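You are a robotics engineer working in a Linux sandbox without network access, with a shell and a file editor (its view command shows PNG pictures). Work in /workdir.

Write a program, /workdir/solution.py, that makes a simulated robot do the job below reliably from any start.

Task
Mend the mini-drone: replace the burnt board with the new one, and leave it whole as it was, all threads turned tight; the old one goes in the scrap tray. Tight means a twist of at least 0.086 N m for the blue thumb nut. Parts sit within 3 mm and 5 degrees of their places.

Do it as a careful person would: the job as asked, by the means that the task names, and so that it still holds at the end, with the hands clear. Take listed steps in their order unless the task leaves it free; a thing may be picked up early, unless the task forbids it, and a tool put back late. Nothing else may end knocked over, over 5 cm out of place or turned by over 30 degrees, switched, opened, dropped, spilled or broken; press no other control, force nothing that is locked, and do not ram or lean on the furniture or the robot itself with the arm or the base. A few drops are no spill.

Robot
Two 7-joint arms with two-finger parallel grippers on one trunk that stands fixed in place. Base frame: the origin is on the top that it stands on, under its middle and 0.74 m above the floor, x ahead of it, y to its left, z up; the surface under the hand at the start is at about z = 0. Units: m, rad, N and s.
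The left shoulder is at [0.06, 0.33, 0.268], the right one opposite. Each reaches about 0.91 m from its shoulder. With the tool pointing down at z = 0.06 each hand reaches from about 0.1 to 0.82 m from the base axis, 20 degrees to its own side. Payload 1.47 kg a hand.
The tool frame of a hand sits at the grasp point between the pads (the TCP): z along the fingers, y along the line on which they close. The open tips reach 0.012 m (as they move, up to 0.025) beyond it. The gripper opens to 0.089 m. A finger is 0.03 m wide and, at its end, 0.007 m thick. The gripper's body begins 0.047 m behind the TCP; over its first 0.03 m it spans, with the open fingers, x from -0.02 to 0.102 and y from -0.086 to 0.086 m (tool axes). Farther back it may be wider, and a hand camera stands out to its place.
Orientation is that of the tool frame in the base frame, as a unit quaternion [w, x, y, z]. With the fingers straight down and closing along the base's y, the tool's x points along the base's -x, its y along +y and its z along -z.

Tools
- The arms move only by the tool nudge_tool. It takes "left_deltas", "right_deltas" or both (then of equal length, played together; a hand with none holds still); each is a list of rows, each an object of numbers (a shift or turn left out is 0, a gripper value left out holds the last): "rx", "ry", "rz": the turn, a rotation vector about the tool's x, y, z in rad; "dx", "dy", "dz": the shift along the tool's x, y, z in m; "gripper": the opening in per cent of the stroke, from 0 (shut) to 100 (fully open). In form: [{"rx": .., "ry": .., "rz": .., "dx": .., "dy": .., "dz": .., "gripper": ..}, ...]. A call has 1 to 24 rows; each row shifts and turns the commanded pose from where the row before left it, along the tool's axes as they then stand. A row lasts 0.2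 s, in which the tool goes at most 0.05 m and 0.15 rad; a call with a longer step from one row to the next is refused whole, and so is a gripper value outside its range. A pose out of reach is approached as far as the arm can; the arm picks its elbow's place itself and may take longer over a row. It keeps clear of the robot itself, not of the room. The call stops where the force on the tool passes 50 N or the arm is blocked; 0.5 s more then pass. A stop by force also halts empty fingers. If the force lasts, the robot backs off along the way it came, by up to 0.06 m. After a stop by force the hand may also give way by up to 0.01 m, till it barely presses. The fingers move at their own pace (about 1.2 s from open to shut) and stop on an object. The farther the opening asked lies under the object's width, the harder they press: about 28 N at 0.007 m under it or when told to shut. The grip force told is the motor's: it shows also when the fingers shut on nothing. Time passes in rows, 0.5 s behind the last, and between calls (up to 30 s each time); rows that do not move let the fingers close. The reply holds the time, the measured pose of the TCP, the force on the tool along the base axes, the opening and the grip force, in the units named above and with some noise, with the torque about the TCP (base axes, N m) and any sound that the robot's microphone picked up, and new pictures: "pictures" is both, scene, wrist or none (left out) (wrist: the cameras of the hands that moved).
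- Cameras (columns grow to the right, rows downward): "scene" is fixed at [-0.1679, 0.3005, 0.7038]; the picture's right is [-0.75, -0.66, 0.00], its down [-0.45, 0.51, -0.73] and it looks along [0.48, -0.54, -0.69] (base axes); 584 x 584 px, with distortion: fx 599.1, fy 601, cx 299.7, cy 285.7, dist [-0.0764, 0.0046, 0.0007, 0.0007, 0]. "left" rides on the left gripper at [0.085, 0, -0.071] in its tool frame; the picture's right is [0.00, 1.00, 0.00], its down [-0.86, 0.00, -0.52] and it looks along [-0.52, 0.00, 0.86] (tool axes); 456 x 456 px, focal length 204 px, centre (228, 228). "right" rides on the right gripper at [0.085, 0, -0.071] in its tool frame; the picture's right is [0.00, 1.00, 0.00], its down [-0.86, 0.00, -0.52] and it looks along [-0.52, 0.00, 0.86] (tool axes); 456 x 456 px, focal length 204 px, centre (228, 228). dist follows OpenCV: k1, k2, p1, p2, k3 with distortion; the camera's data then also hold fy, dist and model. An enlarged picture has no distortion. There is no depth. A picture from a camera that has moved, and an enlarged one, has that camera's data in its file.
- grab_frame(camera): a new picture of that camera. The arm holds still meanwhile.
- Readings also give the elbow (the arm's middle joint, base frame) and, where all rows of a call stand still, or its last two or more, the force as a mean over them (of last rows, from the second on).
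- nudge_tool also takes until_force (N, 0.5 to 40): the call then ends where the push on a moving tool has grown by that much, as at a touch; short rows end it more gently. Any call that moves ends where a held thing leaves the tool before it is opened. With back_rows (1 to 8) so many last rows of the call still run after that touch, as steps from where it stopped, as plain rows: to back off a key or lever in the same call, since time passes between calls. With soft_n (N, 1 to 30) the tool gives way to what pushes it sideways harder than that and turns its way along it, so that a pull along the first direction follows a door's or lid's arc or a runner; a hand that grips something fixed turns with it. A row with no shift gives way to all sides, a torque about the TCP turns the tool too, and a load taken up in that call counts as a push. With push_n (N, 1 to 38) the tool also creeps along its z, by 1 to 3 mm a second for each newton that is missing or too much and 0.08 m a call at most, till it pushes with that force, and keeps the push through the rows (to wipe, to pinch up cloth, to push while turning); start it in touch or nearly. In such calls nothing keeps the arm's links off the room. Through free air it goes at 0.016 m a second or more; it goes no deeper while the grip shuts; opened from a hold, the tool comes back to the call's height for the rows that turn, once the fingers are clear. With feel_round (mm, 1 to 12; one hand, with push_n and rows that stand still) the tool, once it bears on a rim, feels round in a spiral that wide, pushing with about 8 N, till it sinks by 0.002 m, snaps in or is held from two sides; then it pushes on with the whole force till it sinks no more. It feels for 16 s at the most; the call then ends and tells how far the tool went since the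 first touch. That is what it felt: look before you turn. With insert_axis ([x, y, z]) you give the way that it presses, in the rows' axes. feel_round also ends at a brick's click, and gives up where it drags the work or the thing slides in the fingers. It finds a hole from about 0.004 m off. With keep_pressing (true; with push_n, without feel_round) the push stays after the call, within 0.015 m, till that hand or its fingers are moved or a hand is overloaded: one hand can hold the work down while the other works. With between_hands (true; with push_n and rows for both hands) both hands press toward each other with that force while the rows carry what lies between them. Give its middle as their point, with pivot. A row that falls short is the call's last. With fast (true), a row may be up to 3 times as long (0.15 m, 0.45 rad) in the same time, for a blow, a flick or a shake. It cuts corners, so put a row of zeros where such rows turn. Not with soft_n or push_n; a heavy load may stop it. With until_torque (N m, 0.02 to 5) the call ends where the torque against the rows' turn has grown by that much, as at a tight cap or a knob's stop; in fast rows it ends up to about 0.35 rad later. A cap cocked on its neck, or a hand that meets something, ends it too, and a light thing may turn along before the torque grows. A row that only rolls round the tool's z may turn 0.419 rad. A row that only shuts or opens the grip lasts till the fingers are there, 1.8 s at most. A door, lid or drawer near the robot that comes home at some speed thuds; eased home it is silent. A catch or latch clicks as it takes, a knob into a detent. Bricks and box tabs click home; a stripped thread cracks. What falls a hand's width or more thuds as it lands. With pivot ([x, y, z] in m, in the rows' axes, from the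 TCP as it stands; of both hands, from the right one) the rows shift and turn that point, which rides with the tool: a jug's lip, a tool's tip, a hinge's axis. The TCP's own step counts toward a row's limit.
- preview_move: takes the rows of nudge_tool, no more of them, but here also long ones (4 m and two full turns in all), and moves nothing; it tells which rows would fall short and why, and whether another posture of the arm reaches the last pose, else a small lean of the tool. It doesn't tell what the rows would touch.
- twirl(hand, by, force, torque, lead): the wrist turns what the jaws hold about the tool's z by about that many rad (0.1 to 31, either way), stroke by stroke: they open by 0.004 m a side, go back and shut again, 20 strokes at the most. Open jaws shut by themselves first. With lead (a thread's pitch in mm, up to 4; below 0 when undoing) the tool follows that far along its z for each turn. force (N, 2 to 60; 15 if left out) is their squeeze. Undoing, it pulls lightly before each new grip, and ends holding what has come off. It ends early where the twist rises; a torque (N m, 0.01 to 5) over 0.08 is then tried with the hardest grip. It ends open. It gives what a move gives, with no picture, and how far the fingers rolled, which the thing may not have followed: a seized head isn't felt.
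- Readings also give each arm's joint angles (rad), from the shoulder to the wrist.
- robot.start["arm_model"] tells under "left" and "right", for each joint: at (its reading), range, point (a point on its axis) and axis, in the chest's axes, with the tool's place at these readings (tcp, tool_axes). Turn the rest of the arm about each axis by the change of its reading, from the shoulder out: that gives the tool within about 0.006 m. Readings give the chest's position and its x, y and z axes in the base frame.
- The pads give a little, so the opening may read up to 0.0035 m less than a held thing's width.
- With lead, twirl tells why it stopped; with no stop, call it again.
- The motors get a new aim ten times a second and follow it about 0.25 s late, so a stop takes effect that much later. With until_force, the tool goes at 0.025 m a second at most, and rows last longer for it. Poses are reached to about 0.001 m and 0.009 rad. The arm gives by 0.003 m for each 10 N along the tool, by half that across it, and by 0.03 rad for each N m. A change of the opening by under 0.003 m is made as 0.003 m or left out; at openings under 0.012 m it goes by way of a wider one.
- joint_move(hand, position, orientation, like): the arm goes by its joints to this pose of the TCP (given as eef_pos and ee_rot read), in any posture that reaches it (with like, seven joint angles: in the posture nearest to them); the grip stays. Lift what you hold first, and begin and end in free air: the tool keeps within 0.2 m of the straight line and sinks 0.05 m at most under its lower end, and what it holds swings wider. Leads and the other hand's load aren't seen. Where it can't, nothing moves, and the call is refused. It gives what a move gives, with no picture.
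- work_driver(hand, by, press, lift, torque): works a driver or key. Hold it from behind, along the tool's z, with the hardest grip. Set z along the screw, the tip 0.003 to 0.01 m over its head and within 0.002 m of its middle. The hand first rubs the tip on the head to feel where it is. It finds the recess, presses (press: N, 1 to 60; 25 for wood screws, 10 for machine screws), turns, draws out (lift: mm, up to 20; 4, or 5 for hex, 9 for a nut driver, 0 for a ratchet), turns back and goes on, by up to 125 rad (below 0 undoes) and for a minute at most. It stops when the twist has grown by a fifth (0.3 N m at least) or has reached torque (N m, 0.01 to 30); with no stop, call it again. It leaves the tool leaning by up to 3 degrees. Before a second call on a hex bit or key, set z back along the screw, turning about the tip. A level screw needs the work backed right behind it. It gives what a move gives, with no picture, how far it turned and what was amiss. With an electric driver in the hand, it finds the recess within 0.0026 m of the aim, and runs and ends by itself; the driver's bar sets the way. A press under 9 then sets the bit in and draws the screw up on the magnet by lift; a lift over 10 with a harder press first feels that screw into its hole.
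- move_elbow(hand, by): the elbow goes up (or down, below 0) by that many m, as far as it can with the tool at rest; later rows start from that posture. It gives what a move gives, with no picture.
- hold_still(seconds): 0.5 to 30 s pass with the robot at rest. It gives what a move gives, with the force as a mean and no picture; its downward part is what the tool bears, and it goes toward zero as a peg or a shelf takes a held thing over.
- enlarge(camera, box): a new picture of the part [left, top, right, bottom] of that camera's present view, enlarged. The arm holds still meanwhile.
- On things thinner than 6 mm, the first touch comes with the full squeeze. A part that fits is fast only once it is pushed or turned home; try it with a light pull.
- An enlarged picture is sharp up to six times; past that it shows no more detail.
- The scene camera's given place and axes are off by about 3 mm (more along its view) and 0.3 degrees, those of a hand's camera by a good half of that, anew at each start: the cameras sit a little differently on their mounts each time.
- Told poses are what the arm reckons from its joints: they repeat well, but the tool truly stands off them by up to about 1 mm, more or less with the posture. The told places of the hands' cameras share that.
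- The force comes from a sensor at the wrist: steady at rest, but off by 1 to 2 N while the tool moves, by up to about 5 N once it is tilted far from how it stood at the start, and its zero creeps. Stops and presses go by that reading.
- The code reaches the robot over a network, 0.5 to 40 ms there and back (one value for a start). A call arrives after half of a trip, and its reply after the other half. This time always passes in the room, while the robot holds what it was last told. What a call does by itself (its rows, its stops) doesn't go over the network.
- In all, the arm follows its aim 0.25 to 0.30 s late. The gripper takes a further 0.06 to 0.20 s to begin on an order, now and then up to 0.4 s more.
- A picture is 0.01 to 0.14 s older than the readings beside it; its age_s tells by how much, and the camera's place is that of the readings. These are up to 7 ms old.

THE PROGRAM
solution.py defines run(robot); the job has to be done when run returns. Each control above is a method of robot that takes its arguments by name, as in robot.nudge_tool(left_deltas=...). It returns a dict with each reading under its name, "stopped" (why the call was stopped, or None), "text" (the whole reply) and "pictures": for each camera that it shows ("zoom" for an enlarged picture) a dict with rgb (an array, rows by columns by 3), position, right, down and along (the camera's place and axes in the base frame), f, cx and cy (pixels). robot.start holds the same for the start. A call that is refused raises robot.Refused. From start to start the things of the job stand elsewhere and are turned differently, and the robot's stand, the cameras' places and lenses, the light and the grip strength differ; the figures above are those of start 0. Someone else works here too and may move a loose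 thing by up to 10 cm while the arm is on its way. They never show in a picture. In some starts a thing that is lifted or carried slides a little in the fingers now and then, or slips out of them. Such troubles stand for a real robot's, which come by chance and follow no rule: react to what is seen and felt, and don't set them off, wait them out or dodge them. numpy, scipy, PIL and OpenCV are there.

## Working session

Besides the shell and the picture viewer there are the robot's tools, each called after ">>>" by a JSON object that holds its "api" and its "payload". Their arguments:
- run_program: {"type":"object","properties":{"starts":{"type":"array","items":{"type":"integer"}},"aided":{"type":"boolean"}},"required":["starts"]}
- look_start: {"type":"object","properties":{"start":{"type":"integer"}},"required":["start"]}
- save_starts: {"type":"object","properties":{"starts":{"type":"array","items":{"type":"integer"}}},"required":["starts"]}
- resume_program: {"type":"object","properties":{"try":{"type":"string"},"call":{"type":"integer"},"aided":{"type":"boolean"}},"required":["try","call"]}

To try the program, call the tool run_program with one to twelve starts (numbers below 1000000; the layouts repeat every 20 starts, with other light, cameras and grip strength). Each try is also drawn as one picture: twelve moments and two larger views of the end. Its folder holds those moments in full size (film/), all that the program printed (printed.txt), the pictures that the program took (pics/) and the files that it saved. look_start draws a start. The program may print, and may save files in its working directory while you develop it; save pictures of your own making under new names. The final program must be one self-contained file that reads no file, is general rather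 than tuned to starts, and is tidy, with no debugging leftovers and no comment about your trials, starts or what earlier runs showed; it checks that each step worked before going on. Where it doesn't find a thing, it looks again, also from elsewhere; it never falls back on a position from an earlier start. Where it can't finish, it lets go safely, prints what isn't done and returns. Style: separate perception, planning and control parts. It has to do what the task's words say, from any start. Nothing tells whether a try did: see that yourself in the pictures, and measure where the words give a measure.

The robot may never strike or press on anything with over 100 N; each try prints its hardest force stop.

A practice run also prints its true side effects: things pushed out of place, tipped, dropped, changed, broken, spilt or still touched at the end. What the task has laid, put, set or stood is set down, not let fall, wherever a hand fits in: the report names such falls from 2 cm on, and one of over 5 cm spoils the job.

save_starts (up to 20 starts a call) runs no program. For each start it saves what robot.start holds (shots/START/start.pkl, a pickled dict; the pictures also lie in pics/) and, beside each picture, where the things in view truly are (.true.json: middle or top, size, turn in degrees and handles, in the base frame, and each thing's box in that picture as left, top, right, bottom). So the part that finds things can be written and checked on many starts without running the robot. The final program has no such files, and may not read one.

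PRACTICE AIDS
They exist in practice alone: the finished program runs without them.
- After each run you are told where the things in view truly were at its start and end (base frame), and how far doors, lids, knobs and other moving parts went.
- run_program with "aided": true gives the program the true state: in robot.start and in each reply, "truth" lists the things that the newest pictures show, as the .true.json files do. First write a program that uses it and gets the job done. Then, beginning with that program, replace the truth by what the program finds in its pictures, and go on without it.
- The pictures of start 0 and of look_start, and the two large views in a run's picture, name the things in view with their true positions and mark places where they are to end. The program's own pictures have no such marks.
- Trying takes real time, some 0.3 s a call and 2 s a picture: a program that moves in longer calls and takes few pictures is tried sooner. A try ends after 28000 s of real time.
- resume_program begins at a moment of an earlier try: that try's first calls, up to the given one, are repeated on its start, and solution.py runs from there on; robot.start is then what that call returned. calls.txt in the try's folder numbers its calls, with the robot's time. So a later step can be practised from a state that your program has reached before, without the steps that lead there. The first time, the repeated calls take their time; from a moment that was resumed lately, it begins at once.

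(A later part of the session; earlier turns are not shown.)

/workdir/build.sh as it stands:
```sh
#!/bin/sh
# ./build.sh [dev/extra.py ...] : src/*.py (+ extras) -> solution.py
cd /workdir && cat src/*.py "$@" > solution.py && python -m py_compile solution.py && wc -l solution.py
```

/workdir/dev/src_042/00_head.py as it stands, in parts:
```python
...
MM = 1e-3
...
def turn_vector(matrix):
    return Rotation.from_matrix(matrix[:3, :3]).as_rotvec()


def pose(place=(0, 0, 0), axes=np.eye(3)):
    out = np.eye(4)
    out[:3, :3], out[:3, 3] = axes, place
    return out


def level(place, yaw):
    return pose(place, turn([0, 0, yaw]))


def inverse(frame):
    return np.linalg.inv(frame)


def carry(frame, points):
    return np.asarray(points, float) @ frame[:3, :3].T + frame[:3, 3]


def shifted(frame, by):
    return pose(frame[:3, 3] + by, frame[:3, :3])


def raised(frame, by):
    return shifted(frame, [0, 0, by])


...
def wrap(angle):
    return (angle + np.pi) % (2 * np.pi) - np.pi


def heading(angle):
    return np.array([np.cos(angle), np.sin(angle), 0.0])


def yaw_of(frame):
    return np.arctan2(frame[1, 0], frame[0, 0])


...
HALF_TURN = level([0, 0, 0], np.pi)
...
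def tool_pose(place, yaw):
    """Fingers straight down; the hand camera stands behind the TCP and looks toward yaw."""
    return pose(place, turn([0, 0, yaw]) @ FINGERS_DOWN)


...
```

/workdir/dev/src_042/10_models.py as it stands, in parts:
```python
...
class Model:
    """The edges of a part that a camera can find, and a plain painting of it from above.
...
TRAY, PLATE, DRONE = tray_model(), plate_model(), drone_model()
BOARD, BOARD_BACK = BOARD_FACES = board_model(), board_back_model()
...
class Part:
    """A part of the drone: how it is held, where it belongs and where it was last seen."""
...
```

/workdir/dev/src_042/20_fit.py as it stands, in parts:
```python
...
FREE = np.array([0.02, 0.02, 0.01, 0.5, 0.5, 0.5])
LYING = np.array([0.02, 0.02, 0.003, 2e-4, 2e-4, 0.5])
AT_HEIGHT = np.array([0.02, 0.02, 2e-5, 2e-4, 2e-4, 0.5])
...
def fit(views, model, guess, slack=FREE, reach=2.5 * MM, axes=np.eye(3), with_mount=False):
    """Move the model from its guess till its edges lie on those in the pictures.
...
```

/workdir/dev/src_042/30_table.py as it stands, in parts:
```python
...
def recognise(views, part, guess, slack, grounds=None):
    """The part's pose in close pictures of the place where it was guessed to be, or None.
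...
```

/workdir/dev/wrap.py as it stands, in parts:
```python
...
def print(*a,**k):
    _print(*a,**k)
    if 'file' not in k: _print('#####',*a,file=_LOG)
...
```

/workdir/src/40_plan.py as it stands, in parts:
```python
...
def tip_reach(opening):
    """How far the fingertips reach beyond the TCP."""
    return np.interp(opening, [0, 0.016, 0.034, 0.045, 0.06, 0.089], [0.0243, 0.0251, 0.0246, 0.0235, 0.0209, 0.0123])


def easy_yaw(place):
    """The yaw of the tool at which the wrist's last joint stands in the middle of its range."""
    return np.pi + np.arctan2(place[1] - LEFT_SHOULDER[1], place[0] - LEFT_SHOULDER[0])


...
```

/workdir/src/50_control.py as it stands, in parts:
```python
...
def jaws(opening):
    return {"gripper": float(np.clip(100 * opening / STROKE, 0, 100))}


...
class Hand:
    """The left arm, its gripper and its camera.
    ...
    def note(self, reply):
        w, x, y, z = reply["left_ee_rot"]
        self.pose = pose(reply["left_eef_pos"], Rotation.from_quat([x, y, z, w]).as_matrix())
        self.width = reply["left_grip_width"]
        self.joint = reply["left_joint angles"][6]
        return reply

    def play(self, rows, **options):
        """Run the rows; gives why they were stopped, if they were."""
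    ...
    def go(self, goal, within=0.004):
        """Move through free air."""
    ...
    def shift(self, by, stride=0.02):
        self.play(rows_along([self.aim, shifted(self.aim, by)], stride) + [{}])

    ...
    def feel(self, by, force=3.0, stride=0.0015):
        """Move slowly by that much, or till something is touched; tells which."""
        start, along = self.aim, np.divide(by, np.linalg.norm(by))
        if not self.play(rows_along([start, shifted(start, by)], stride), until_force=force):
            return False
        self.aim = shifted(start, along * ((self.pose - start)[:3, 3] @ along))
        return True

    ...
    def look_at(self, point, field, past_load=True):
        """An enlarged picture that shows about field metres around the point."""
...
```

```bash
cd /workdir && tail -32 runs/034_start103/solution.py; cat runs/034_start103/printed.txt; grep -h twirl runs/039_start112/log.txt | cut -c1-400
```

```text
    t=_time.time()
    _run(_Proxy(robot)); print('calls',_N[0],'wall',round(_time.time()-t))

def run(robot):
    robot=_Proxy(robot); hand=Hand(robot); helper=Helper(robot); bench=Bench(hand)
    def truth():
        r=robot.grab_frame(camera='left')
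        return [(np.round(np.array(t['centre'])*1e3).astype(int).tolist(),t['yaw'],t['tilt']) for t in r['truth'] if t['name'] in('ducted frame','burnt board')]
    def show(tag):
        r=robot.hold_still(seconds=0.6); hand.note(r)
        print(tag,np.round(hand.pose[:3,3]*1e3,1),'w',hand.width,r['left_grasp_force'],'F',hand.force.round(1),truth())
    at=hand.pose.copy()   # shut on the board
    hand.play([jaws(0.046)]); hand.shift([0,0,0.06])
    board=level([*at[:2,3],0.033],np.radians(-178.4))
    stud,corner=np.array([0.0333,0,0]),np.array([-0.0127,0.0127,0])
    line=(stud-corner)/np.linalg.norm(stud-corner); out=np.cross([0,0,1],line)
    centre=carry(board,(stud+corner)/2+0.006*out-0.002*line)
    yaw=yaw_of(board)+np.arctan2(line[1],line[0])+np.pi/2
    if abs(wrap(yaw-easy_yaw(centre)))>np.pi/2: yaw+=np.pi
    tool=tool_pose(centre+[0,0,0.002+tip_reach(0.056)],yaw)
    hand.go(raised(tool,0.05)); hand.play([jaws(0.064)])
    hand.go(raised(tool,0.027)); show('above')
    hand.look_at(carry(hand.pose,[0,0,0.03]),0.1)
    print(hand.feel([0,0,-0.027],force=3)); show('down')
    hand.look_at(carry(hand.pose,[0,0,0.02]),0.1)
    if hand.pose[2,3]-tool[2,3]>0.003: return
    hand.play([jaws(0)]); show('shut')
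    hand.look_at(carry(hand.pose,[0,0,0.02]),0.1)
    hand.play([{}]*10); show('later')
    hand.play([jaws(0.064)]); show('open')
    hand.shift([0,0,0.05]); show('up')
    hand.look_at(carry(hand.pose,[0,0,0.07]),0.08)
above [ 226.  -128.    83.3] w 0.0644 0.0 F [-0.6  0.  -0.3] [([232, -115, 30], -88.0, 0), ([236, -115, 38], -88.0, 0)]
False
down [ 226.2 -127.9   56.5] w 0.0644 0.0 F [-0.5 -0.2  0.1] [([232, -115, 30], -88.0, 0), ([236, -115, 38], -88.0, 0)]
shut [ 226.  -127.9   56.6] w 0.0548 28.1 F [-0.5  0.  -0.3] [([233, -115, 30], -89.0, 0), ([236, -115, 38], -89.0, 0)]
later [ 226.  -127.9   56.5] w 0.0548 28.1 F [-0.6  0.1 -0.4] [([233, -115, 30], -89.0, 0), ([236, -115, 38], -89.0, 0)]
open [ 226.  -127.8   56.5] w 0.064 0.0 F [-0.8 -0.1 -0.4] [([233, -115, 30], -89.0, 0), ([236, -115, 38], -89.0, 0)]
up [ 226.2 -128.   106.1] w 0.064 0.1 F [-0.7 -0.1 -0.3] [([233, -115, 30], -89.0, 0), ([236, -115, 38], -89.0, 0)]
392 twirl 0  {'hand': 'left', 'by': 1.0, 'force': 60, 'torque': 0.15, 'lead': 0.7} t=648.4 [0.1973, -0.1155, 0.0801] q7 2.464 E [0.1719, 0.2449, 0.5309] w 0.0248 F [-0.35, -0.05, -0.07] T [0.02, -0.02, 0.0] fingers rolled: 0.017 | strokes: 2 | stopped: the twist at the wrist rose to the torque asked for [0.2889, -0.2079, 0.0579] [0.9, 0.1, 9.3]
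488 twirl 0  {'hand': 'left', 'by': 1.0, 'force': 60, 'torque': 0.15, 'lead': 0.7} t=801.1 [0.2594, -0.1195, 0.0807] q7 2.543 E [0.19, 0.242, 0.5209] w 0.0248 F [-0.07, 0.03, -0.28] T [0.02, -0.01, -0.01] fingers rolled: 0.017 | strokes: 2 | stopped: the twist at the wrist rose to the torque asked for [0.2889, -0.2081, 0.058] [1.0, -0.5, 9.0]
```

```bash
cd /workdir && cat > dev/x14.py <<'EOF'

def setup(robot):
    hand=Hand(robot)
    def truth():
        r=robot.grab_frame(camera='left')
        return [(np.round(np.array(t['centre'])*1e3).astype(int).tolist(),t['yaw'],t['tilt']) for t in r['truth'] if t['name'] in('ducted frame','burnt board')]
    def show(tag):
        r=robot.hold_still(seconds=0.6); hand.note(r)
        print(tag,np.round(hand.pose[:3,3]*1e3,1),'w',hand.width,r['left_grasp_force'],'F',r['left_ft_force'],r['left_ft_torque'],r['right_ft_force'],truth())
    def measure(board):
        views=[]
        for lead in (0.06,0.0):
            yaw=yaw_of(board); yaw+=np.pi*(abs(wrap(yaw-easy_yaw(board[:3,3])))>np.pi/2)
            hand.go(tool_pose(board[:3,3]+lead*heading(yaw)+[0,0,0.09],yaw)); views.append(hand.look_at(board[:3,3],0.11))
        b=recognise(views,Part('b',BOARD,burnt=True),board,LYING)
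        studs=Model('studs',(91,48,28)); studs.samples=[s for s in PLATE.samples if abs(s[2]-0.00035)>1e-6]; studs.posts=PLATE.posts
        p,q=fit(views,studs,b,AT_HEIGHT*[1,1,100,1,1,1],reach=4*MM)
        e=inverse(p)@b
        print('board',b[:3,3]*1e3,np.degrees(yaw_of(b)),'off plate',e[:3,3]*1e3,np.degrees(yaw_of(e)),q)
        return b,p
    return hand,show,measure
np.set_printoptions(precision=2,suppress=True,linewidth=200)
EOF
cat > dev/x15.py <<'EOF'

def run(robot):
    hand,show,measure=setup(robot)
    b,p=measure(level([0.212,-0.152,0.033],np.radians(194)))
    board=level([*b[:2,3],0.033],yaw_of(b))
    if np.cos(yaw_of(board)-np.radians(194))<0: board=board@HALF_TURN
    stud,corner=np.array([0.0333,0,0]),np.array([-0.0127,0.0127,0])
    line=(stud-corner)/np.linalg.norm(stud-corner); out=np.cross([0,0,1],line)
    centre=carry(board,(stud+corner)/2+0.006*out-0.002*line)
    yaw=yaw_of(board)+np.arctan2(line[1],line[0])+np.pi/2
    if abs(wrap(yaw-easy_yaw(centre)))>np.pi/2: yaw+=np.pi
    tool=tool_pose(centre+[0,0,0.002+tip_reach(0.056)],yaw)
    hand.go(raised(tool,0.05)); hand.play([jaws(0.064)])
    hand.go(raised(tool,0.027)); show('above')
    print(hand.feel([0,0,-0.027],force=3)); show('down')
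    if hand.pose[2,3]-tool[2,3]>0.003: return
    hand.play([jaws(0)]); show('shut')
    hand.look_at(carry(hand.pose,[0,0,0.02]),0.1)
    hand.play([{}]*10); show('later')
    hand.play([jaws(0.064)]); show('open')
    hand.shift([0,0,0.05]); show('up')
    measure(b)
EOF
./build.sh dev/x14.py dev/x15.py
```

```text
1976 solution.py
```

>>> {"api": "resume_program", "payload": {"try": "042_start215", "call": 181, "aided": true}}

```text
start 215: the program ran to its end; ended at 348 s after 31 calls; force stops 0; side effects: none; picture: runs/053_start215/film.png
truly, at the start (base frame, m): ducted frame middle [0.211, -0.156, 0.03], turned -88.0 degrees; new board middle [0.398, -0.119, 0.005], turned 22.0 degrees; drone canopy middle [0.212, -0.156, 0.043], turned -88.0 degrees; blue thumb nut middle [0.181, -0.158, 0.059], turned -88.0 degrees; blue thumb nut middle [0.243, -0.155, 0.059], turned -88.0 degrees; burnt board middle [0.212, -0.156, 0.038], turned -88.0 degrees; scrap tray top [0.28, -0.35, 0.004], turned -93.0 degrees; mini-drone leaflet middle [0.611, -0.158, 0.133], turned -90.0 degrees; lithium cell middle [0.379, 0.143, 0.041], turned -90.0 degrees; spares pad middle [0.28, 0.01, 0.004], turned -86.0 degrees; lithium cell middle [0.431, 0.143, 0.041], turned -90.0 degrees; scrap tray middle [0.28, -0.35, 0.011], turned -93.0 degrees; lithium cell middle [0.379, 0.195, 0.041], turned -90.0 degrees; lithium cell middle [0.431, 0.195, 0.041], turned -90.0 degrees; red socket cap middle [0.293, 0.16, 0.014], turned -90.0 degrees; cell stand middle [0.405, 0.195, 0.009], turned -90.0 degrees
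truly, at the end (base frame, m): ducted frame middle [0.208, -0.152, 0.03], turned -77.0 degrees; new board middle [0.398, -0.119, 0.005], turned 22.0 degrees; drone canopy middle [0.398, -0.028, 0.01], turned -137.0 degrees; blue thumb nut middle [0.19, -0.018, 0.006], turned -7.0 degrees; blue thumb nut middle [0.358, -0.164, 0.006], turned 105.0 degrees; burnt board middle [0.211, -0.151, 0.038], turned -77.0 degrees; scrap tray top [0.28, -0.35, 0.004], turned -93.0 degrees; spares pad middle [0.28, 0.01, 0.004], turned -86.0 degrees; scrap tray middle [0.28, -0.35, 0.011], turned -93.0 degrees; brass thumb nut middle [0.237, 0.16, 0.012], turned 90.0 degrees; red socket cap middle [0.293, 0.16, 0.014], turned -90.0 degrees; lithium cell middle [0.379, 0.143, 0.041], turned -90.0 degrees; small parts board middle [0.265, 0.195, 0.01], turned -90.0 degrees; lithium cell middle [0.431, 0.143, 0.041], turned -90.0 degrees; lithium cell middle [0.379, 0.195, 0.041], turned -90.0 degrees; mini-drone leaflet middle [0.611, -0.158, 0.133], turned -90.0 degrees
board [ 210.57 -149.78   34.83] -166.10367852591895 off plate [-2.47 -0.03  0.65] 0.0008639380697956338 0.786046511627907
above [ 203.8 -164.3   83.4] w 0.0641 0.1 F [0.5, 0.0, 0.0] [-0.02, 0.08, 0.0] [-0.9, 0.0, 0.1] [([209, -152, 30], -76.0, 0), ([212, -151, 38], -76.0, 0)]
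False
down [ 203.9 -164.4   56.6] w 0.0641 0.1 F [0.4, 0.2, -0.1] [-0.05, 0.05, 0.0] [-0.9, 0.0, 0.1] [([209, -152, 30], -76.0, 0), ([212, -151, 38], -76.0, 0)]
shut [ 204.6 -164.6   56.9] w 0.0548 27.9 F [0.5, -0.2, -1.0] [0.04, 0.01, -0.01] [-1.0, 0.1, 0.3] [([208, -152, 30], -77.0, 0), ([211, -151, 38], -77.0, 0)]
later [ 204.6 -164.6   56.9] w 0.0548 27.4 F [0.3, 0.3, -0.8] [-0.12, -0.09, 0.0] [-1.0, 0.0, 0.2] [([208, -152, 30], -77.0, 0), ([211, -151, 38], -77.0, 0)]
open [ 204.6 -164.6   56.9] w 0.0641 0.1 F [0.3, 0.3, -0.2] [-0.06, 0.04, 0.01] [-1.0, 0.1, 0.0] [([208, -152, 30], -77.0, 0), ([211, -151, 38], -77.0, 0)]
up [ 204.4 -165.   106.6] w 0.0641 0.2 F [0.4, 0.3, -0.1] [-0.06, 0.06, -0.01] [-0.9, -0.1, 0.1] [([208, -152, 30], -77.0, 0), ([211, -151, 38], -77.0, 0)]
board [ 209.85 -149.79   35.26] -166.31929987768666 off plate [-2.57 -0.06  0.78] 0.020292010787408363 0.813953488372093
```

```bash
cd /workdir && cat >> dev/x14.py <<'EOF'
STUDM=Model('studs',(91,48,28)); STUDM.samples=[s for s in PLATE.samples if abs(s[2]-0.00035)>1e-6]; STUDM.posts=PLATE.posts
def offset(hand,guess):
    v=hand.look_at(carry(guess,[0,0,0.01]),0.11)
    b,qb=fit([v],BOARD,guess,FREE)
    p,q=fit([v],STUDM,b@pose([0.0025,0,0]),AT_HEIGHT*[1,1,100,1,1,1],reach=3*MM)
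    e=inverse(p)@b
    print('   off',e[:3,3]*1e3,np.degrees(turn_vector(e)),round(qb,2),round(q,2)); return b
EOF
cat > dev/x15.py <<'EOF'

def run(robot):
    hand,show,measure=setup(robot)
    show('start')
    b=level([*hand.pose[:2,3],0.035],np.radians(194)); b=offset(hand,b)
    push=hand.pose[:3,:3].T@heading(np.radians(194))
    piv=[0,0,0.022]
    def go(rows,tag):
        r=hand.note(robot.nudge_tool(left_deltas=rows,pivot=piv)); print(tag,r['left_eef_pos'],r['left_ft_force'],r['left_ft_torque'],r['left_grip_width'],r['stopped'])
    go([{'dz':0.0035}],'press')
    for A in (0.06,0.1,0.14):
        for k in range(3):
            go([{'dx':float(push[0]*0.001)}]+[{'rx':A/2}]*2,f'+{A}')
            if k==0: show('')
            go([{'rx':-A/2}]*4,f'-{A}')
            if k==0: show('')
            go([{'rx':A/2}]*2,'0')
        b=offset(hand,shifted(b,heading(np.radians(194))*0.002))
    hand.aim=hand.pose
    hand.play([jaws(0.046)]); show('open')
    hand.shift([0,0,0.05]); show('up')
    measure(level([*b[:2,3],0.033],yaw_of(b)))
EOF
./build.sh dev/x14.py dev/x15.py
```

```text
1983 solution.py
```

>>> {"api": "resume_program", "payload": {"try": "042_start215", "call": 184, "aided": true}}

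```text
start 215: the program ran to its end; ended at 365 s after 59 calls; force stops 0; side effects: none; picture: runs/054_start215/film.png
truly, at the start (base frame, m): ducted frame middle [0.211, -0.156, 0.03], turned -88.0 degrees; new board middle [0.398, -0.119, 0.005], turned 22.0 degrees; drone canopy middle [0.212, -0.156, 0.043], turned -88.0 degrees; blue thumb nut middle [0.181, -0.158, 0.059], turned -88.0 degrees; blue thumb nut middle [0.243, -0.155, 0.059], turned -88.0 degrees; burnt board middle [0.212, -0.156, 0.038], turned -88.0 degrees; scrap tray top [0.28, -0.35, 0.004], turned -93.0 degrees; mini-drone leaflet middle [0.611, -0.158, 0.133], turned -90.0 degrees; lithium cell middle [0.379, 0.143, 0.041], turned -90.0 degrees; spares pad middle [0.28, 0.01, 0.004], turned -86.0 degrees; lithium cell middle [0.431, 0.143, 0.041], turned -90.0 degrees; scrap tray middle [0.28, -0.35, 0.011], turned -93.0 degrees; lithium cell middle [0.379, 0.195, 0.041], turned -90.0 degrees; lithium cell middle [0.431, 0.195, 0.041], turned -90.0 degrees; red socket cap middle [0.293, 0.16, 0.014], turned -90.0 degrees; cell stand middle [0.405, 0.195, 0.009], turned -90.0 degrees
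truly, at the end (base frame, m): ducted frame middle [0.2, -0.155, 0.03], turned -76.0 degrees; new board middle [0.398, -0.119, 0.005], turned 22.0 degrees; drone canopy middle [0.398, -0.028, 0.01], turned -137.0 degrees; blue thumb nut middle [0.19, -0.018, 0.006], turned -7.0 degrees; burnt board middle [0.203, -0.155, 0.039], turned -76.0 degrees; scrap tray top [0.28, -0.35, 0.004], turned -93.0 degrees; spares pad middle [0.28, 0.01, 0.004], turned -86.0 degrees; scrap tray middle [0.28, -0.35, 0.011], turned -93.0 degrees; lithium cell middle [0.379, 0.143, 0.041], turned -90.0 degrees; small parts board middle [0.265, 0.195, 0.01], turned -90.0 degrees; lithium cell middle [0.431, 0.143, 0.041], turned -90.0 degrees; lithium cell middle [0.379, 0.195, 0.041], turned -90.0 degrees; mini-drone leaflet middle [0.611, -0.158, 0.133], turned -90.0 degrees; cell stand middle [0.405, 0.195, 0.009], turned -90.0 degrees; lithium cell middle [0.431, 0.195, 0.041], turned -90.0 degrees; lithium cell middle [0.379, 0.247, 0.041], turned -90.0 degrees
-156.9   60.4] w 0.0345 27.5 F [-0.3, 1.6, 8.3] [-0.92, -0.22, -0.01] [-0.8, 0.1, 0.2] [([206, -156, 33], -76.0, 1), ([209, -156, 40], -76.0, 2)]
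-0.1 [0.2079, -0.1514, 0.0596] [0.0, -0.2, 8.3] [0.92, 0.29, 0.01] 0.0348 None
 [ 208.  -151.6   59.2] w 0.0348 27.8 F [0.1, -0.5, 7.4] [0.82, 0.25, 0.02] [-1.0, 0.0, 0.2] [([205, -154, 31], -76.0, 0), ([208, -153, 39], -76.0, 0)]
0 [0.2086, -0.1534, 0.0579] [-0.1, 2.1, 6.0] [-0.31, 0.07, -0.02] 0.0345 None
+0.1 [0.2093, -0.1571, 0.0604] [0.8, -0.5, 7.0] [-0.91, -0.15, -0.04] 0.0345 None
-0.1 [0.2076, -0.1513, 0.06] [1.6, -0.5, 8.4] [0.9, 0.32, -0.05] 0.0348 None
0 [0.2076, -0.1529, 0.0579] [-0.3, 2.2, 5.9] [-0.38, -0.02, 0.01] 0.0345 None
+0.1 [0.2079, -0.1567, 0.0604] [0.4, 1.4, 8.0] [-0.89, -0.17, 0.02] 0.0345 None
-0.1 [0.2062, -0.1516, 0.0591] [0.5, 0.2, 9.3] [0.99, 0.31, -0.02] 0.0348 None
0 [0.2066, -0.1533, 0.0581] [-0.1, 3.7, 8.8] [-0.37, 0.07, 0.04] 0.0345 None
   off [-2.91  0.06  0.91] [-0.   -0.    0.03] 0.63 0.72
+0.14 [0.2076, -0.1596, 0.0616] [0.9, 1.2, 10.0] [-1.07, -0.15, 0.14] 0.0348 None
 [ 207.6 -159.1   60.9] w 0.0348 28.2 F [0.6, 0.2, 8.4] [-1.02, -0.21, 0.01] [-0.9, 0.1, 0.1] [([204, -158, 32], -76.0, 1), ([207, -157, 40], -76.0, 2)]
-0.14 [0.2052, -0.1515, 0.0601] [1.4, -1.2, 9.7] [0.96, 0.23, -0.05] 0.0348 None
 [ 205.2 -151.6   59.7] w 0.0348 28.2 F [1.6, -1.5, 9.1] [0.88, 0.23, -0.04] [-1.1, 0.0, 0.1] [([203, -155, 31], -76.0, 0), ([206, -154, 39], -76.0, 0)]
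0 [0.2059, -0.1539, 0.058] [0.2, 1.7, 6.7] [-0.32, 0.06, -0.01] 0.0345 None
+0.14 [0.2062, -0.1595, 0.0608] [0.5, 1.5, 10.0] [-1.12, -0.22, 0.03] 0.0348 None
-0.14 [0.2038, -0.1517, 0.0596] [0.7, -1.0, 10.0] [0.89, 0.41, -0.01] 0.0348 None
0 [0.2043, -0.1541, 0.0581] [0.3, 0.5, 5.6] [-0.38, -0.04, -0.02] 0.0345 None
+0.14 [0.2048, -0.1595, 0.0606] [-0.7, 2.8, 11.1] [-1.14, -0.25, 0.02] 0.0348 None
-0.14 [0.2029, -0.1524, 0.0593] [0.2, -1.8, 9.1] [0.85, 0.19, 0.01] 0.0348 None
0 [0.2034, -0.1541, 0.0582] [0.2, 0.9, 5.9] [-0.43, 0.04, 0.01] 0.0345 None
   off [-2.99  0.06  1.41] [-0.   -0.    0.03] 0.6 0.74
open [ 203.4 -154.1   58.2] w 0.0464 0.1 F [0.5, 0.3, -0.3] [-0.07, 0.06, -0.01] [-1.1, 0.0, 0.1] [([200, -155, 30], -76.0, 0), ([203, -155, 39], -76.0, 1)]
up [ 203.3 -154.3  105.7] w 0.0464 0.1 F [0.3, 0.5, -0.3] [-0.08, 0.03, -0.01] [-1.0, -0.1, 0.1] [([200, -155, 30], -76.0, 0), ([203, -155, 39], -76.0, 1)]
board [ 201.34 -153.09   35.53] -165.6339775951447 off plate [-2.54 -0.11  1.52] 0.21662079084340918 0.7453703703703703
```

```bash
cd /workdir && ls && ./build.sh && cmp solution.py dev/solution_042.txt && wc -l solution.py src/*.py
```

```text
__pycache__
build.sh
dev
layouts.txt
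pics
runs
shots
solution.py
src
start0
view
1932 solution.py
  1932 solution.py
   107 src/00_head.py
   267 src/10_models.py
   143 src/20_fit.py
   274 src/30_table.py
   329 src/40_plan.py
   270 src/50_control.py
   209 src/60_bench.py
   333 src/70_job.py
  3864 total
```

```bash
cd /workdir && cat src/00_head.py src/10_models.py src/20_fit.py
```

```text
"""Mend the mini-drone: swap its burnt board for the new one and close it up again.

The left hand does the work; the right one holds the drone down while the nuts are screwed on.

Parts of this file:
  geometry    rigid poses as 4 x 4 matrices
  models      shapes and sizes of the parts
  perception  colour maps of the table, and edge fits of the models in close pictures
  planning    arm postures, free places on the table and grasps
  control     guarded moves, grips and screwing strokes
  tracking    looking for the parts, and noting where they are
  job         the steps of the repair, each one checked before the next
"""
import collections
import copy
import itertools
import re

import cv2
import numpy as np
from scipy.spatial.transform import Rotation

MM = 1e-3


class Trouble(Exception):
    """The job can't be finished."""


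class Setback(Trouble):
    """A step went wrong, and may be tried again."""


# ======================================================================================
# Geometry
# ======================================================================================

def turn(vector):
    return Rotation.from_rotvec(vector).as_matrix()


def turn_vector(matrix):
    return Rotation.from_matrix(matrix[:3, :3]).as_rotvec()


def pose(place=(0, 0, 0), axes=np.eye(3)):
    out = np.eye(4)
    out[:3, :3], out[:3, 3] = axes, place
    return out


def level(place, yaw):
    return pose(place, turn([0, 0, yaw]))


def inverse(frame):
    return np.linalg.inv(frame)


def carry(frame, points):
    return np.asarray(points, float) @ frame[:3, :3].T + frame[:3, 3]


def shifted(frame, by):
    return pose(frame[:3, 3] + by, frame[:3, :3])


def raised(frame, by):
    return shifted(frame, [0, 0, by])


def box(x_range, y_range, z_range):
    return np.array(list(itertools.product(x_range, y_range, z_range)))


def wrap(angle):
    return (angle + np.pi) % (2 * np.pi) - np.pi


def heading(angle):
    return np.array([np.cos(angle), np.sin(angle), 0.0])


def yaw_of(frame):
    return np.arctan2(frame[1, 0], frame[0, 0])


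def tilt_of(frame):
    return np.arccos(np.clip(frame[2, 2], -1, 1))


def flat_gap(a, b):
    return float(np.hypot(a[0] - b[0], a[1] - b[1]))


HALF_TURN = level([0, 0, 0], np.pi)
FINGERS_DOWN = np.diag([-1.0, 1.0, -1.0])


def tool_pose(place, yaw):
    """Fingers straight down; the hand camera stands behind the TCP and looks toward yaw."""
    return pose(place, turn([0, 0, yaw]) @ FINGERS_DOWN)


def tool_yaw(frame):
    return np.arctan2(-frame[0, 1], frame[1, 1])


# ======================================================================================
# Models (millimetres; origin in the middle of the underside, x toward the drone's nose)
# ======================================================================================

PLATE_Z = 0.033           # the drone's top plate above the table
STUDS = np.array([[0.031, 0, 0], [-0.031, 0, 0]])
STUD_HEIGHT, PIN_HEIGHT = 0.028, 0.014
DUCTS = box((-0.048, 0.048), (-0.048, 0.048), [0])
DUCT_RADIUS, DUCT_HEIGHT = 0.045, 0.030
DRONE_WEIGHT = 2.7        # N
PAD_HEIGHT = 0.008
TRAY_FLOOR = 0.004
LEAFLET_SLOPE, LEAFLET_HEIGHT = 1.9, 0.27       # it stands behind the drone and leans back
PITCH = 0.0007
THREAD_LEAD = PITCH / (2 * np.pi)       # per radian
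THREAD_LENGTH = 0.004     # a loose nut rests this far above its seat

# Mixes of red, green and blue that are high on one side of an edge and low on the other.
LIGHT, TEAL, BLUE, GOLD, RED = range(5)
MIXES = np.array([[0.33, 0.34, 0.33], [-1.0, 1.4, -0.4], [0.0, -1.0, 1.0], [0.7, 0.3, -0.6], [1.0, -0.6, -0.4]],
                 np.float32)


def rectangle(x0, x1, y0, y1):
    return np.array([[x0, y0], [x1, y0], [x1, y1], [x0, y1]], float)


def disc(x, y, radius, corners=24):
    angle = np.arange(corners) * 2 * np.pi / corners
    return np.c_[x + radius * np.cos(angle), y + radius * np.sin(angle)]


def rounded(half_x, half_y, radius):
    arcs = []
    for quarter, (sx, sy) in enumerate([(1, 1), (-1, 1), (-1, -1), (1, -1)]):
        angle = (quarter + np.linspace(0, 1, 7)) * np.pi / 2
        arcs.append(np.c_[sx * (half_x - radius) + radius * np.cos(angle),
                          sy * (half_y - radius) + radius * np.sin(angle)])
    return np.vstack(arcs)


def arrow(tail, neck, tip, shaft, head):
    return np.array([[tail, -shaft], [neck, -shaft], [neck, -head], [tip, 0],
                     [neck, head], [neck, shaft], [tail, shaft]], float)


class Model:
    """The edges of a part that a camera can find, and a plain painting of it from above.

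    Each edge sample has a place, a tangent with the higher value of its colour mix on the
    left, and may be seen only from eyes that face (+1) or don't face (-1) its wall.
    """

    def __init__(self, name, size):
        self.name, self.size = name, np.array(size) * MM
        self.samples, self.posts, self.paints = [], [], []

    def edge(self, outline, z, mix, step=1.5, hole=False, facing=0):
        for a, b in zip(outline, np.roll(outline, -1, axis=0)):
            length = np.linalg.norm(b - a)
            count = max(1, int(length / step + 0.01))
            along = (b - a) / length
            for point in a + np.outer((np.arange(count) + 0.5) / count, b - a):
                self.samples.append([*(point * MM), z * MM, *(-along if hole else along), 0, mix, facing])

    def wall(self, outline, bottom, top, mix, step=1.5):
        """The silhouette of an upright prism."""
        self.edge(outline, top, mix, step, facing=-1)
        self.edge(outline, bottom, mix, step, facing=1)

    def post(self, x, y, radius, bottom, top, mix):
        """The two sides of an upright cylinder."""
        self.posts.append((np.array([x, y]) * MM, radius * MM, np.arange(bottom, top, 1.0) * MM, mix))

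    def paint(self, outline, colour):
        self.paints.append((outline * MM, colour))

    def edges_from(self, eye):
        """Places, tangents and mixes of the edges that an eye (in the part's frame) sees."""
        rows = np.array(self.samples).reshape(-1, 8)
        sight = eye - rows[:, :3]
        faces = (rows[:, 4] * sight[:, 0] - rows[:, 3] * sight[:, 1]) / np.linalg.norm(sight, axis=1)
        rows = [rows[(rows[:, 7] == 0) | (rows[:, 7] * faces > 0.03)]]
        for middle, radius, heights, mix in self.posts:
            toward = eye[:2] - middle
            if np.linalg.norm(toward) > 0.25 * eye[2]:
                side = np.array([-toward[1], toward[0]]) / np.linalg.norm(toward)
                rows += [[[*(middle + sign * radius * side), z, 0, 0, sign, mix, 0] for z in heights]
                         for sign in (1, -1)]
        rows = np.vstack(rows)
        return rows[:, :3], rows[:, 3:6], rows[:, 6].astype(int)

    def picture(self, yaw, grain):
        """The painting turned by yaw, at grain metres a pixel, and its mask."""
        fine = 4
        half = int(max(np.linalg.norm(outline, axis=1).max() for outline, _ in self.paints) / grain) + 1
        canvas = np.zeros(((2 * half + 1) * fine,) * 2 + (4,), np.uint8)
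        for outline, colour in self.paints:
            points = (outline @ turn([0, 0, yaw])[:2, :2].T / grain + half + 0.5) * fine - 0.5
            cv2.fillPoly(canvas, [np.round(points).astype(np.int32)], (*colour, 255))
        canvas = cv2.resize(canvas, (2 * half + 1,) * 2, interpolation=cv2.INTER_AREA).astype(np.float32)
        return canvas[..., :3], (canvas[..., 3] > 250).astype(np.float32)


class Turned(Model):
    """A bored stack of cylinders, each (radius, bottom, top), that may be seen from any side."""

    def __init__(self, name, size, drums, bore, mix):
        super().__init__(name, size)
        self.drums, self.bore, self.mix = np.array(drums) * MM, bore * MM, mix

    @staticmethod
    def pierced(drum, eye, points):
        """Whether the lines from the eye through the points pass through the drum."""
        sight = points - eye
        ends = np.sort((drum[1:] - eye[2]) / (sight[:, 2:] + 1e-9), axis=1)
        nearest = np.clip(-sight[:, :2] @ eye[:2] / ((sight[:, :2] ** 2).sum(1) + 1e-12), *ends.T)
        return np.linalg.norm(eye[:2] + nearest[:, None] * sight[:, :2], axis=1) < drum[0] + 0.3 * MM

    def edges_from(self, eye):
        outward = np.c_[disc(0, 0, 1, 48), np.zeros(48)]
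        around, across = np.cross([0, 0, 1], outward), np.cross([0, 0, 1], eye)
        distance, edges = np.linalg.norm(eye), []
        for index, (radius, bottom, top) in enumerate(self.drums):
            rows = []
            for z, facing in ((top, -1), (bottom, 1)):
                rim, above = radius * outward + [0, 0, z], np.sign(eye[2] - z)
                rows += list(np.c_[rim, above * around][facing * above * ((eye - rim) * outward).sum(1) > 0.03 * distance])
            if np.linalg.norm(across) > 0.25 * distance:
                rows += [[*(sign * radius * across[:2] / np.linalg.norm(across)), z, 0, 0, sign]
                         for sign in (1, -1) for z in np.arange(bottom + 0.6 * MM, top, MM)]
            rows = np.array(rows).reshape(-1, 6)
            for other in np.delete(self.drums, index, axis=0):
                rows = rows[~self.pierced(other, eye, rows[:, :3])]
            edges.append(rows)
        z = self.size[2] * (eye[2] > 0)
        if abs(eye[2] - z) > 0.35 * distance:
            edges.append(np.c_[self.bore * outward + [0, 0, z], -np.sign(eye[2]) * around][::2])
        rows = np.vstack(edges)
        return rows[:, :3], rows[:, 3:], np.full(len(rows), self.mix)


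def board_face(socket_start, socket_foot):
    """What both faces of a board have: two white sockets and four blue grommets."""
    face = Model("board", (34, 34, 9))
    face.paint(rounded(17, 17, 3.5), (25, 70, 45))
    for side in (1, -1):
        socket = rectangle(-8.82, 8.82, *sorted((side * socket_start, side * 17.28)))
        face.paint(socket, (185, 180, 165))
        face.wall(socket, socket_foot, 8.7, LIGHT)
        for end in (1, -1):
            face.paint(disc(end * 12.75, side * 12.75, 3), (25, 55, 95))
            face.edge(disc(end * 12.75, side * 12.75, 3, 16), 8.8, BLUE, facing=-1)
            face.edge(disc(end * 12.75, side * 12.75, 1.42, 10), 8.8, BLUE, hole=True)
    return face


def board_model():
    board = board_face(12.8, 4.8)
    board.paint(rectangle(-6.5, 10.5, -7.5, 7.5), (30, 30, 36))
    board.paint(rectangle(-17, -11.2, -4.3, 4.3), (130, 130, 130))
    board.paint(rectangle(14.6, 17, -8.5, 8.5), (140, 125, 50))
    mark = arrow(-4.63, 1.2, 8.72, 2.08, 5.77)
    board.paint(mark, (195, 190, 180))
    board.edge(mark, 7.9, LIGHT, step=0.8)
    for y in np.arange(-4, 5) * 1.98:
        board.edge(rectangle(14.77, 17.19, y - 0.66, y + 0.66), 4.8, GOLD, step=2)
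    return board


def board_back_model():
    """A board that lies on its face."""
    back = board_face(12.15, 8.6)
    chip = rectangle(-8.75, 8.75, -8.75, 8.75)
    back.paint(chip, (30, 30, 36))
    back.edge(chip, 8.5, TEAL, hole=True, facing=1)
    back.edge(chip, 6.2, TEAL, hole=True, facing=-1)
    return back


def canopy_model(vents):
    canopy = Model("canopy", (84, 45, 20))
    canopy.wall(rounded(42.08, 22.55, 9), 0, 20, TEAL, step=3)
    for x in np.arange(-15, 16, 6) if vents else ():
        canopy.edge(rectangle(x - 1.2, x + 1.2, -14, 14), 20, TEAL, step=3, hole=True)
    return canopy


def tray_model():
    tray = Model("tray", (100, 100, 22))
    tray.wall(rounded(50.1, 50.1, 8), 2, 20.5, RED, step=4)
    return tray


def plate_model():
    """The drone's bare top plate, with its studs and its arrow."""
    plate = Model("plate", (91, 48, 28))
    plate.edge(rounded(45.3, 24, 9), 0, LIGHT, step=3, hole=True, facing=-1)
    for end in (1, -1):
        plate.post(end * 31, 0, 2.14, 3, 25, LIGHT)
        plate.wall(disc(end * 31, 0, 2.1, 20), 0, 27, LIGHT)
    mark = arrow(-8.24, -1.02, 8.36, 2.61, 7.2)
    plate.paint(rectangle(-20, 20, -20, 20), (40, 42, 50))
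    plate.paint(mark, (220, 220, 220))
    plate.edge(mark, 0.35, LIGHT, step=0.8)
    return plate


def drone_model():
    """The ducted frame as it looks from above, with or without what sits on its plate."""
    drone = Model("drone", (190, 190, 33))
    drone.paint(disc(0, 0, 70), (110, 105, 100))
    for x, y in rectangle(-48, 48, -48, 48):
        drone.paint(disc(x, y, 52), (150, 145, 135))
    drone.paint(rectangle(-8, 8, -55, 55), (55, 55, 58))
    for x, y in rectangle(-48, 48, -48, 48):
        drone.paint(disc(x, y, 47), (175, 172, 168))
        drone.paint(disc(x, y, 43), (105, 92, 90))
        drone.paint(disc(x, y, 32), (95, 58, 68))
        drone.paint(disc(x, y, 12), (28, 28, 32))
    drone.paint(rounded(45, 24, 9), (32, 48, 52))
    return drone


TRAY, PLATE, DRONE = tray_model(), plate_model(), drone_model()
BOARD, BOARD_BACK = BOARD_FACES = board_model(), board_back_model()
CANOPY, CANOPY_SHELL = canopy_model(vents=True), canopy_model(vents=False)
NUT = Turned("thumb nut", (16, 16, 12), [(8.06, 3.9, 11.35), (5.5, 0.3, 3.9)], 2.4, BLUE)


MOUNTED, HELD, ASIDE, ASTRAY, SCRAPPED = range(5)


class Part:
    """A part of the drone: how it is held, where it belongs and where it was last seen."""

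    def __init__(self, name, model, tip_height=0.0, gap=0.0, entry=0.0, seat=(0, 0, 0), burnt=None, state=MOUNTED):
        self.name, self.model, self.burnt, self.state = name, model, burnt, state
        self.width = model.size[1]
        self.opening = self.width + gap
        self.tip_height = tip_height        # of the fingertips over its underside
        self.entry = entry                  # height over its seat at which it meets its pins or studs
        self.seat = level(seat, 0)          # in the frame of the drone's plate
        self.quarters = {NUT: np.arange(8) / 2, CANOPY: (0, 2)}.get(model, range(4))
        self.leeway = {NUT: 0.0014, CANOPY: 0.004}.get(model, 0.003)      # one that stops no higher over its seat is in
        self.pose = None
        self.face = model                   # the side of it that is uppermost
        self.rise = 0.0                     # how far a nut stands up its thread
        self.tight = False

    @property
    def mounted(self):
        return self.state == MOUNTED

    @property
    def middle(self):
        return carry(self.pose, [0, 0, self.model.size[2] / 2])

    @property
    def faces(self):
        """The sides that may be uppermost."""
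        return BOARD_FACES if self.model is BOARD and self.state == ASTRAY else (self.face,)

    @property
    def toppled(self):
        return self.model is NUT and tilt_of(self.pose) > 0.5

# ======================================================================================
# Perception: pictures and edge fits
# ======================================================================================

class View:
    """A picture with its camera.

    mount corrects the told camera in its own axes.
    """

    def __init__(self, picture, mount=np.zeros(6)):
        self.rgb = np.asarray(picture["rgb"], np.float32)
        axes = np.array([picture["right"], picture["down"], picture["along"]], float).T
        self.told = pose(picture["position"], Rotation.from_matrix(axes).as_matrix())
        self.focal = np.array([picture["f"], picture.get("fy", picture["f"])])
        self.centre = np.array([picture["cx"], picture["cy"]]) - 0.5
        self.bend = picture.get("dist", (0, 0))[:2]
        self.mixed = cv2.GaussianBlur(self.rgb @ MIXES.T, (0, 0), 1.0)
        self.correct(mount)
        self.open = np.ones(self.rgb.shape[:2], np.uint8)

    def hide(self, boxes):
        """Leave out what lies behind these boxes, each given by its corners."""
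        for corners in boxes:
            cv2.fillConvexPoly(self.open, cv2.convexHull(self.project(corners).clip(-1e4, 1e4).astype(np.int32)), 0)

    def correct(self, mount):
        self.mount = np.array(mount, float)
        self.camera = self.told @ pose(mount[:3], turn(mount[3:]))
        self.eye = self.camera[:3, 3]

    def seen_from(self, frame):
        """The same picture, with its camera given in that frame."""
        other = copy.copy(self)
        other.told = inverse(frame) @ self.told
        other.correct(self.mount)
        return other

    def project(self, points):
        local = (points - self.eye) @ self.camera[:3, :3]
        flat = local[..., :2] / np.maximum(local[..., 2:], 1e-3)
        spread = np.minimum((flat ** 2).sum(-1, keepdims=True), 1.0)
        return flat * (1 + self.bend[0] * spread + self.bend[1] * spread ** 2) * self.focal + self.centre

    def grain_at(self, point):
        """Metres a pixel at that point."""
        return float((point - self.eye) @ self.camera[:3, 2] / self.focal[0])

    def shows(self, pixels):
        last = np.array(self.rgb.shape[1::-1]) - 1
        cells = np.round(pixels).clip(0, last).astype(int)
        return np.all((pixels > 1) & (pixels < last - 1), axis=-1) & (self.open[cells[..., 1], cells[..., 0]] > 0)


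def find_edges(view, model, frame, reach):
    """Look across each model edge, up to reach metres to either side, for the picture's edge.

    Gives the samples in view, their normals in the picture, where along the normal
    the edge lies, and whether one was found.
    """
    points, tangents, mixes = model.edges_from(carry(inverse(frame), view.eye))
    pixels = view.project(carry(frame, points))
    shown = view.shows(pixels)
    points, tangents, mixes, pixels = points[shown], tangents[shown], mixes[shown], pixels[shown]
    if len(points) == 0:
        return points, pixels, np.zeros(0), np.zeros(0, bool)
    along = view.project(carry(frame, points + 1e-4 * tangents)) - pixels
    along /= np.linalg.norm(along, axis=1, keepdims=True) + 1e-12
    outward = np.c_[-along[:, 1], along[:, 0]]
    span = max(2.0, reach / view.grain_at(frame[:3, 3]))
    offsets = np.arange(-np.ceil(span) - 2, np.ceil(span) + 2.1, 0.5)
    grid = (pixels[:, None] + offsets[None, :, None] * outward[:, None]).astype(np.float32)
    rows = np.arange(len(points))
    profile = cv2.remap(view.mixed, grid[..., 0], grid[..., 1], cv2.INTER_LINEAR,
                        borderMode=cv2.BORDER_REPLICATE)[rows, :, mixes]
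    fall, offsets = profile[:, :-4] - profile[:, 4:], offsets[2:-2]
    peak = (fall[:, 1:-1] >= fall[:, :-2]) & (fall[:, 1:-1] > fall[:, 2:])
    best = 1 + np.argmax(peak * fall[:, 1:-1] * np.exp(-0.5 * (offsets[1:-1] / span) ** 2), axis=1)
    before, top, after = fall[rows, best - 1], fall[rows, best], fall[rows, best + 1]
    found = peak[rows, best - 1] & (top > 4)
    for mix in set(mixes):
        found[mixes == mix] &= top[mixes == mix] > 0.2 * np.percentile(top[mixes == mix], 80)
    offset = offsets[best] + 0.25 * (after - before) / np.maximum(2 * top - before - after, 1e-6) * found
    return points, outward, (pixels * outward).sum(1) + offset, found


def edge_misses(view, frame, edges):
    """How far, in metres, the found edges lie from the model's."""
    points, outward, where, _ = edges
    return (where - (view.project(carry(frame, points)) * outward).sum(1)) * view.grain_at(frame[:3, 3])


def support(views, model, frame):
    """The share of the model's edges that the pictures bear out."""
    hits = []
    for view in views:
        edges = find_edges(view, model, frame, 0.8 * MM)
        near = max(0.25 * MM, 0.7 * view.grain_at(frame[:3, 3]))
        hits.append(edges[3] & (np.abs(edge_misses(view, frame, edges)) < near))
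    hits = np.concatenate(hits)
    return hits.sum() / max(len(hits), 30)


# How far a fit may stray from its guess: along x, y and z, and turning about them.
FREE = np.array([0.02, 0.02, 0.01, 0.5, 0.5, 0.5])
LYING = np.array([0.02, 0.02, 0.003, 2e-4, 2e-4, 0.5])
AT_HEIGHT = np.array([0.02, 0.02, 2e-5, 2e-4, 2e-4, 0.5])
IN_JAWS = np.array([0.002, 0.0005, 0.005, 0.002, 0.1, 0.005])      # in the tool's axes
MOUNT_SLACK = np.array([0.002, 0.002, 0.004, 0.003, 0.003, 0.003])


def fit(views, model, guess, slack=FREE, reach=2.5 * MM, axes=np.eye(3), with_mount=False):
    """Move the model from its guess till its edges lie on those in the pictures.

    With with_mount the hand camera's mount is corrected too. Gives the pose and its support.
    """
    def apply(values):
        if with_mount:
            for view in views:
                view.correct(values[6:])
        return pivot @ pose(values[:3], turn(values[3:6])) @ inverse(pivot) @ guess

    def misses(values):
        frame = apply(values)
        return np.concatenate([edge_misses(view, frame, found)[found[3]] for view, found in zip(views, edges)])

    pivot = pose(carry(guess, [0, 0, model.size[2] / 2]), axes)
    values = np.r_[np.zeros(6), views[0].mount] if with_mount else np.zeros(6)
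    slack = np.r_[slack, MOUNT_SLACK] if with_mount else slack
    for span in np.geomspace(reach, 0.5 * MM, 7):
        edges = [find_edges(view, model, apply(values), span) for view in views]
        if sum(found[3].sum() for found in edges) < 12:
            return apply(values), 0.0
        for _ in range(3):
            miss = misses(values)
            slope = np.array([misses(values + step) - miss for step in 1e-6 * np.eye(len(values))]).T / 1e-6
            weight = 1 / (1 + (miss / (0.3 * span)) ** 2) ** 2 / (0.6 * span) ** 2
            values = values - np.linalg.solve(slope.T @ (weight[:, None] * slope) + np.diag(slack ** -2.0),
                                              slope.T @ (weight * miss) + values / slack ** 2)
    frame = apply(values)
    return frame, support(views, model, frame)
```

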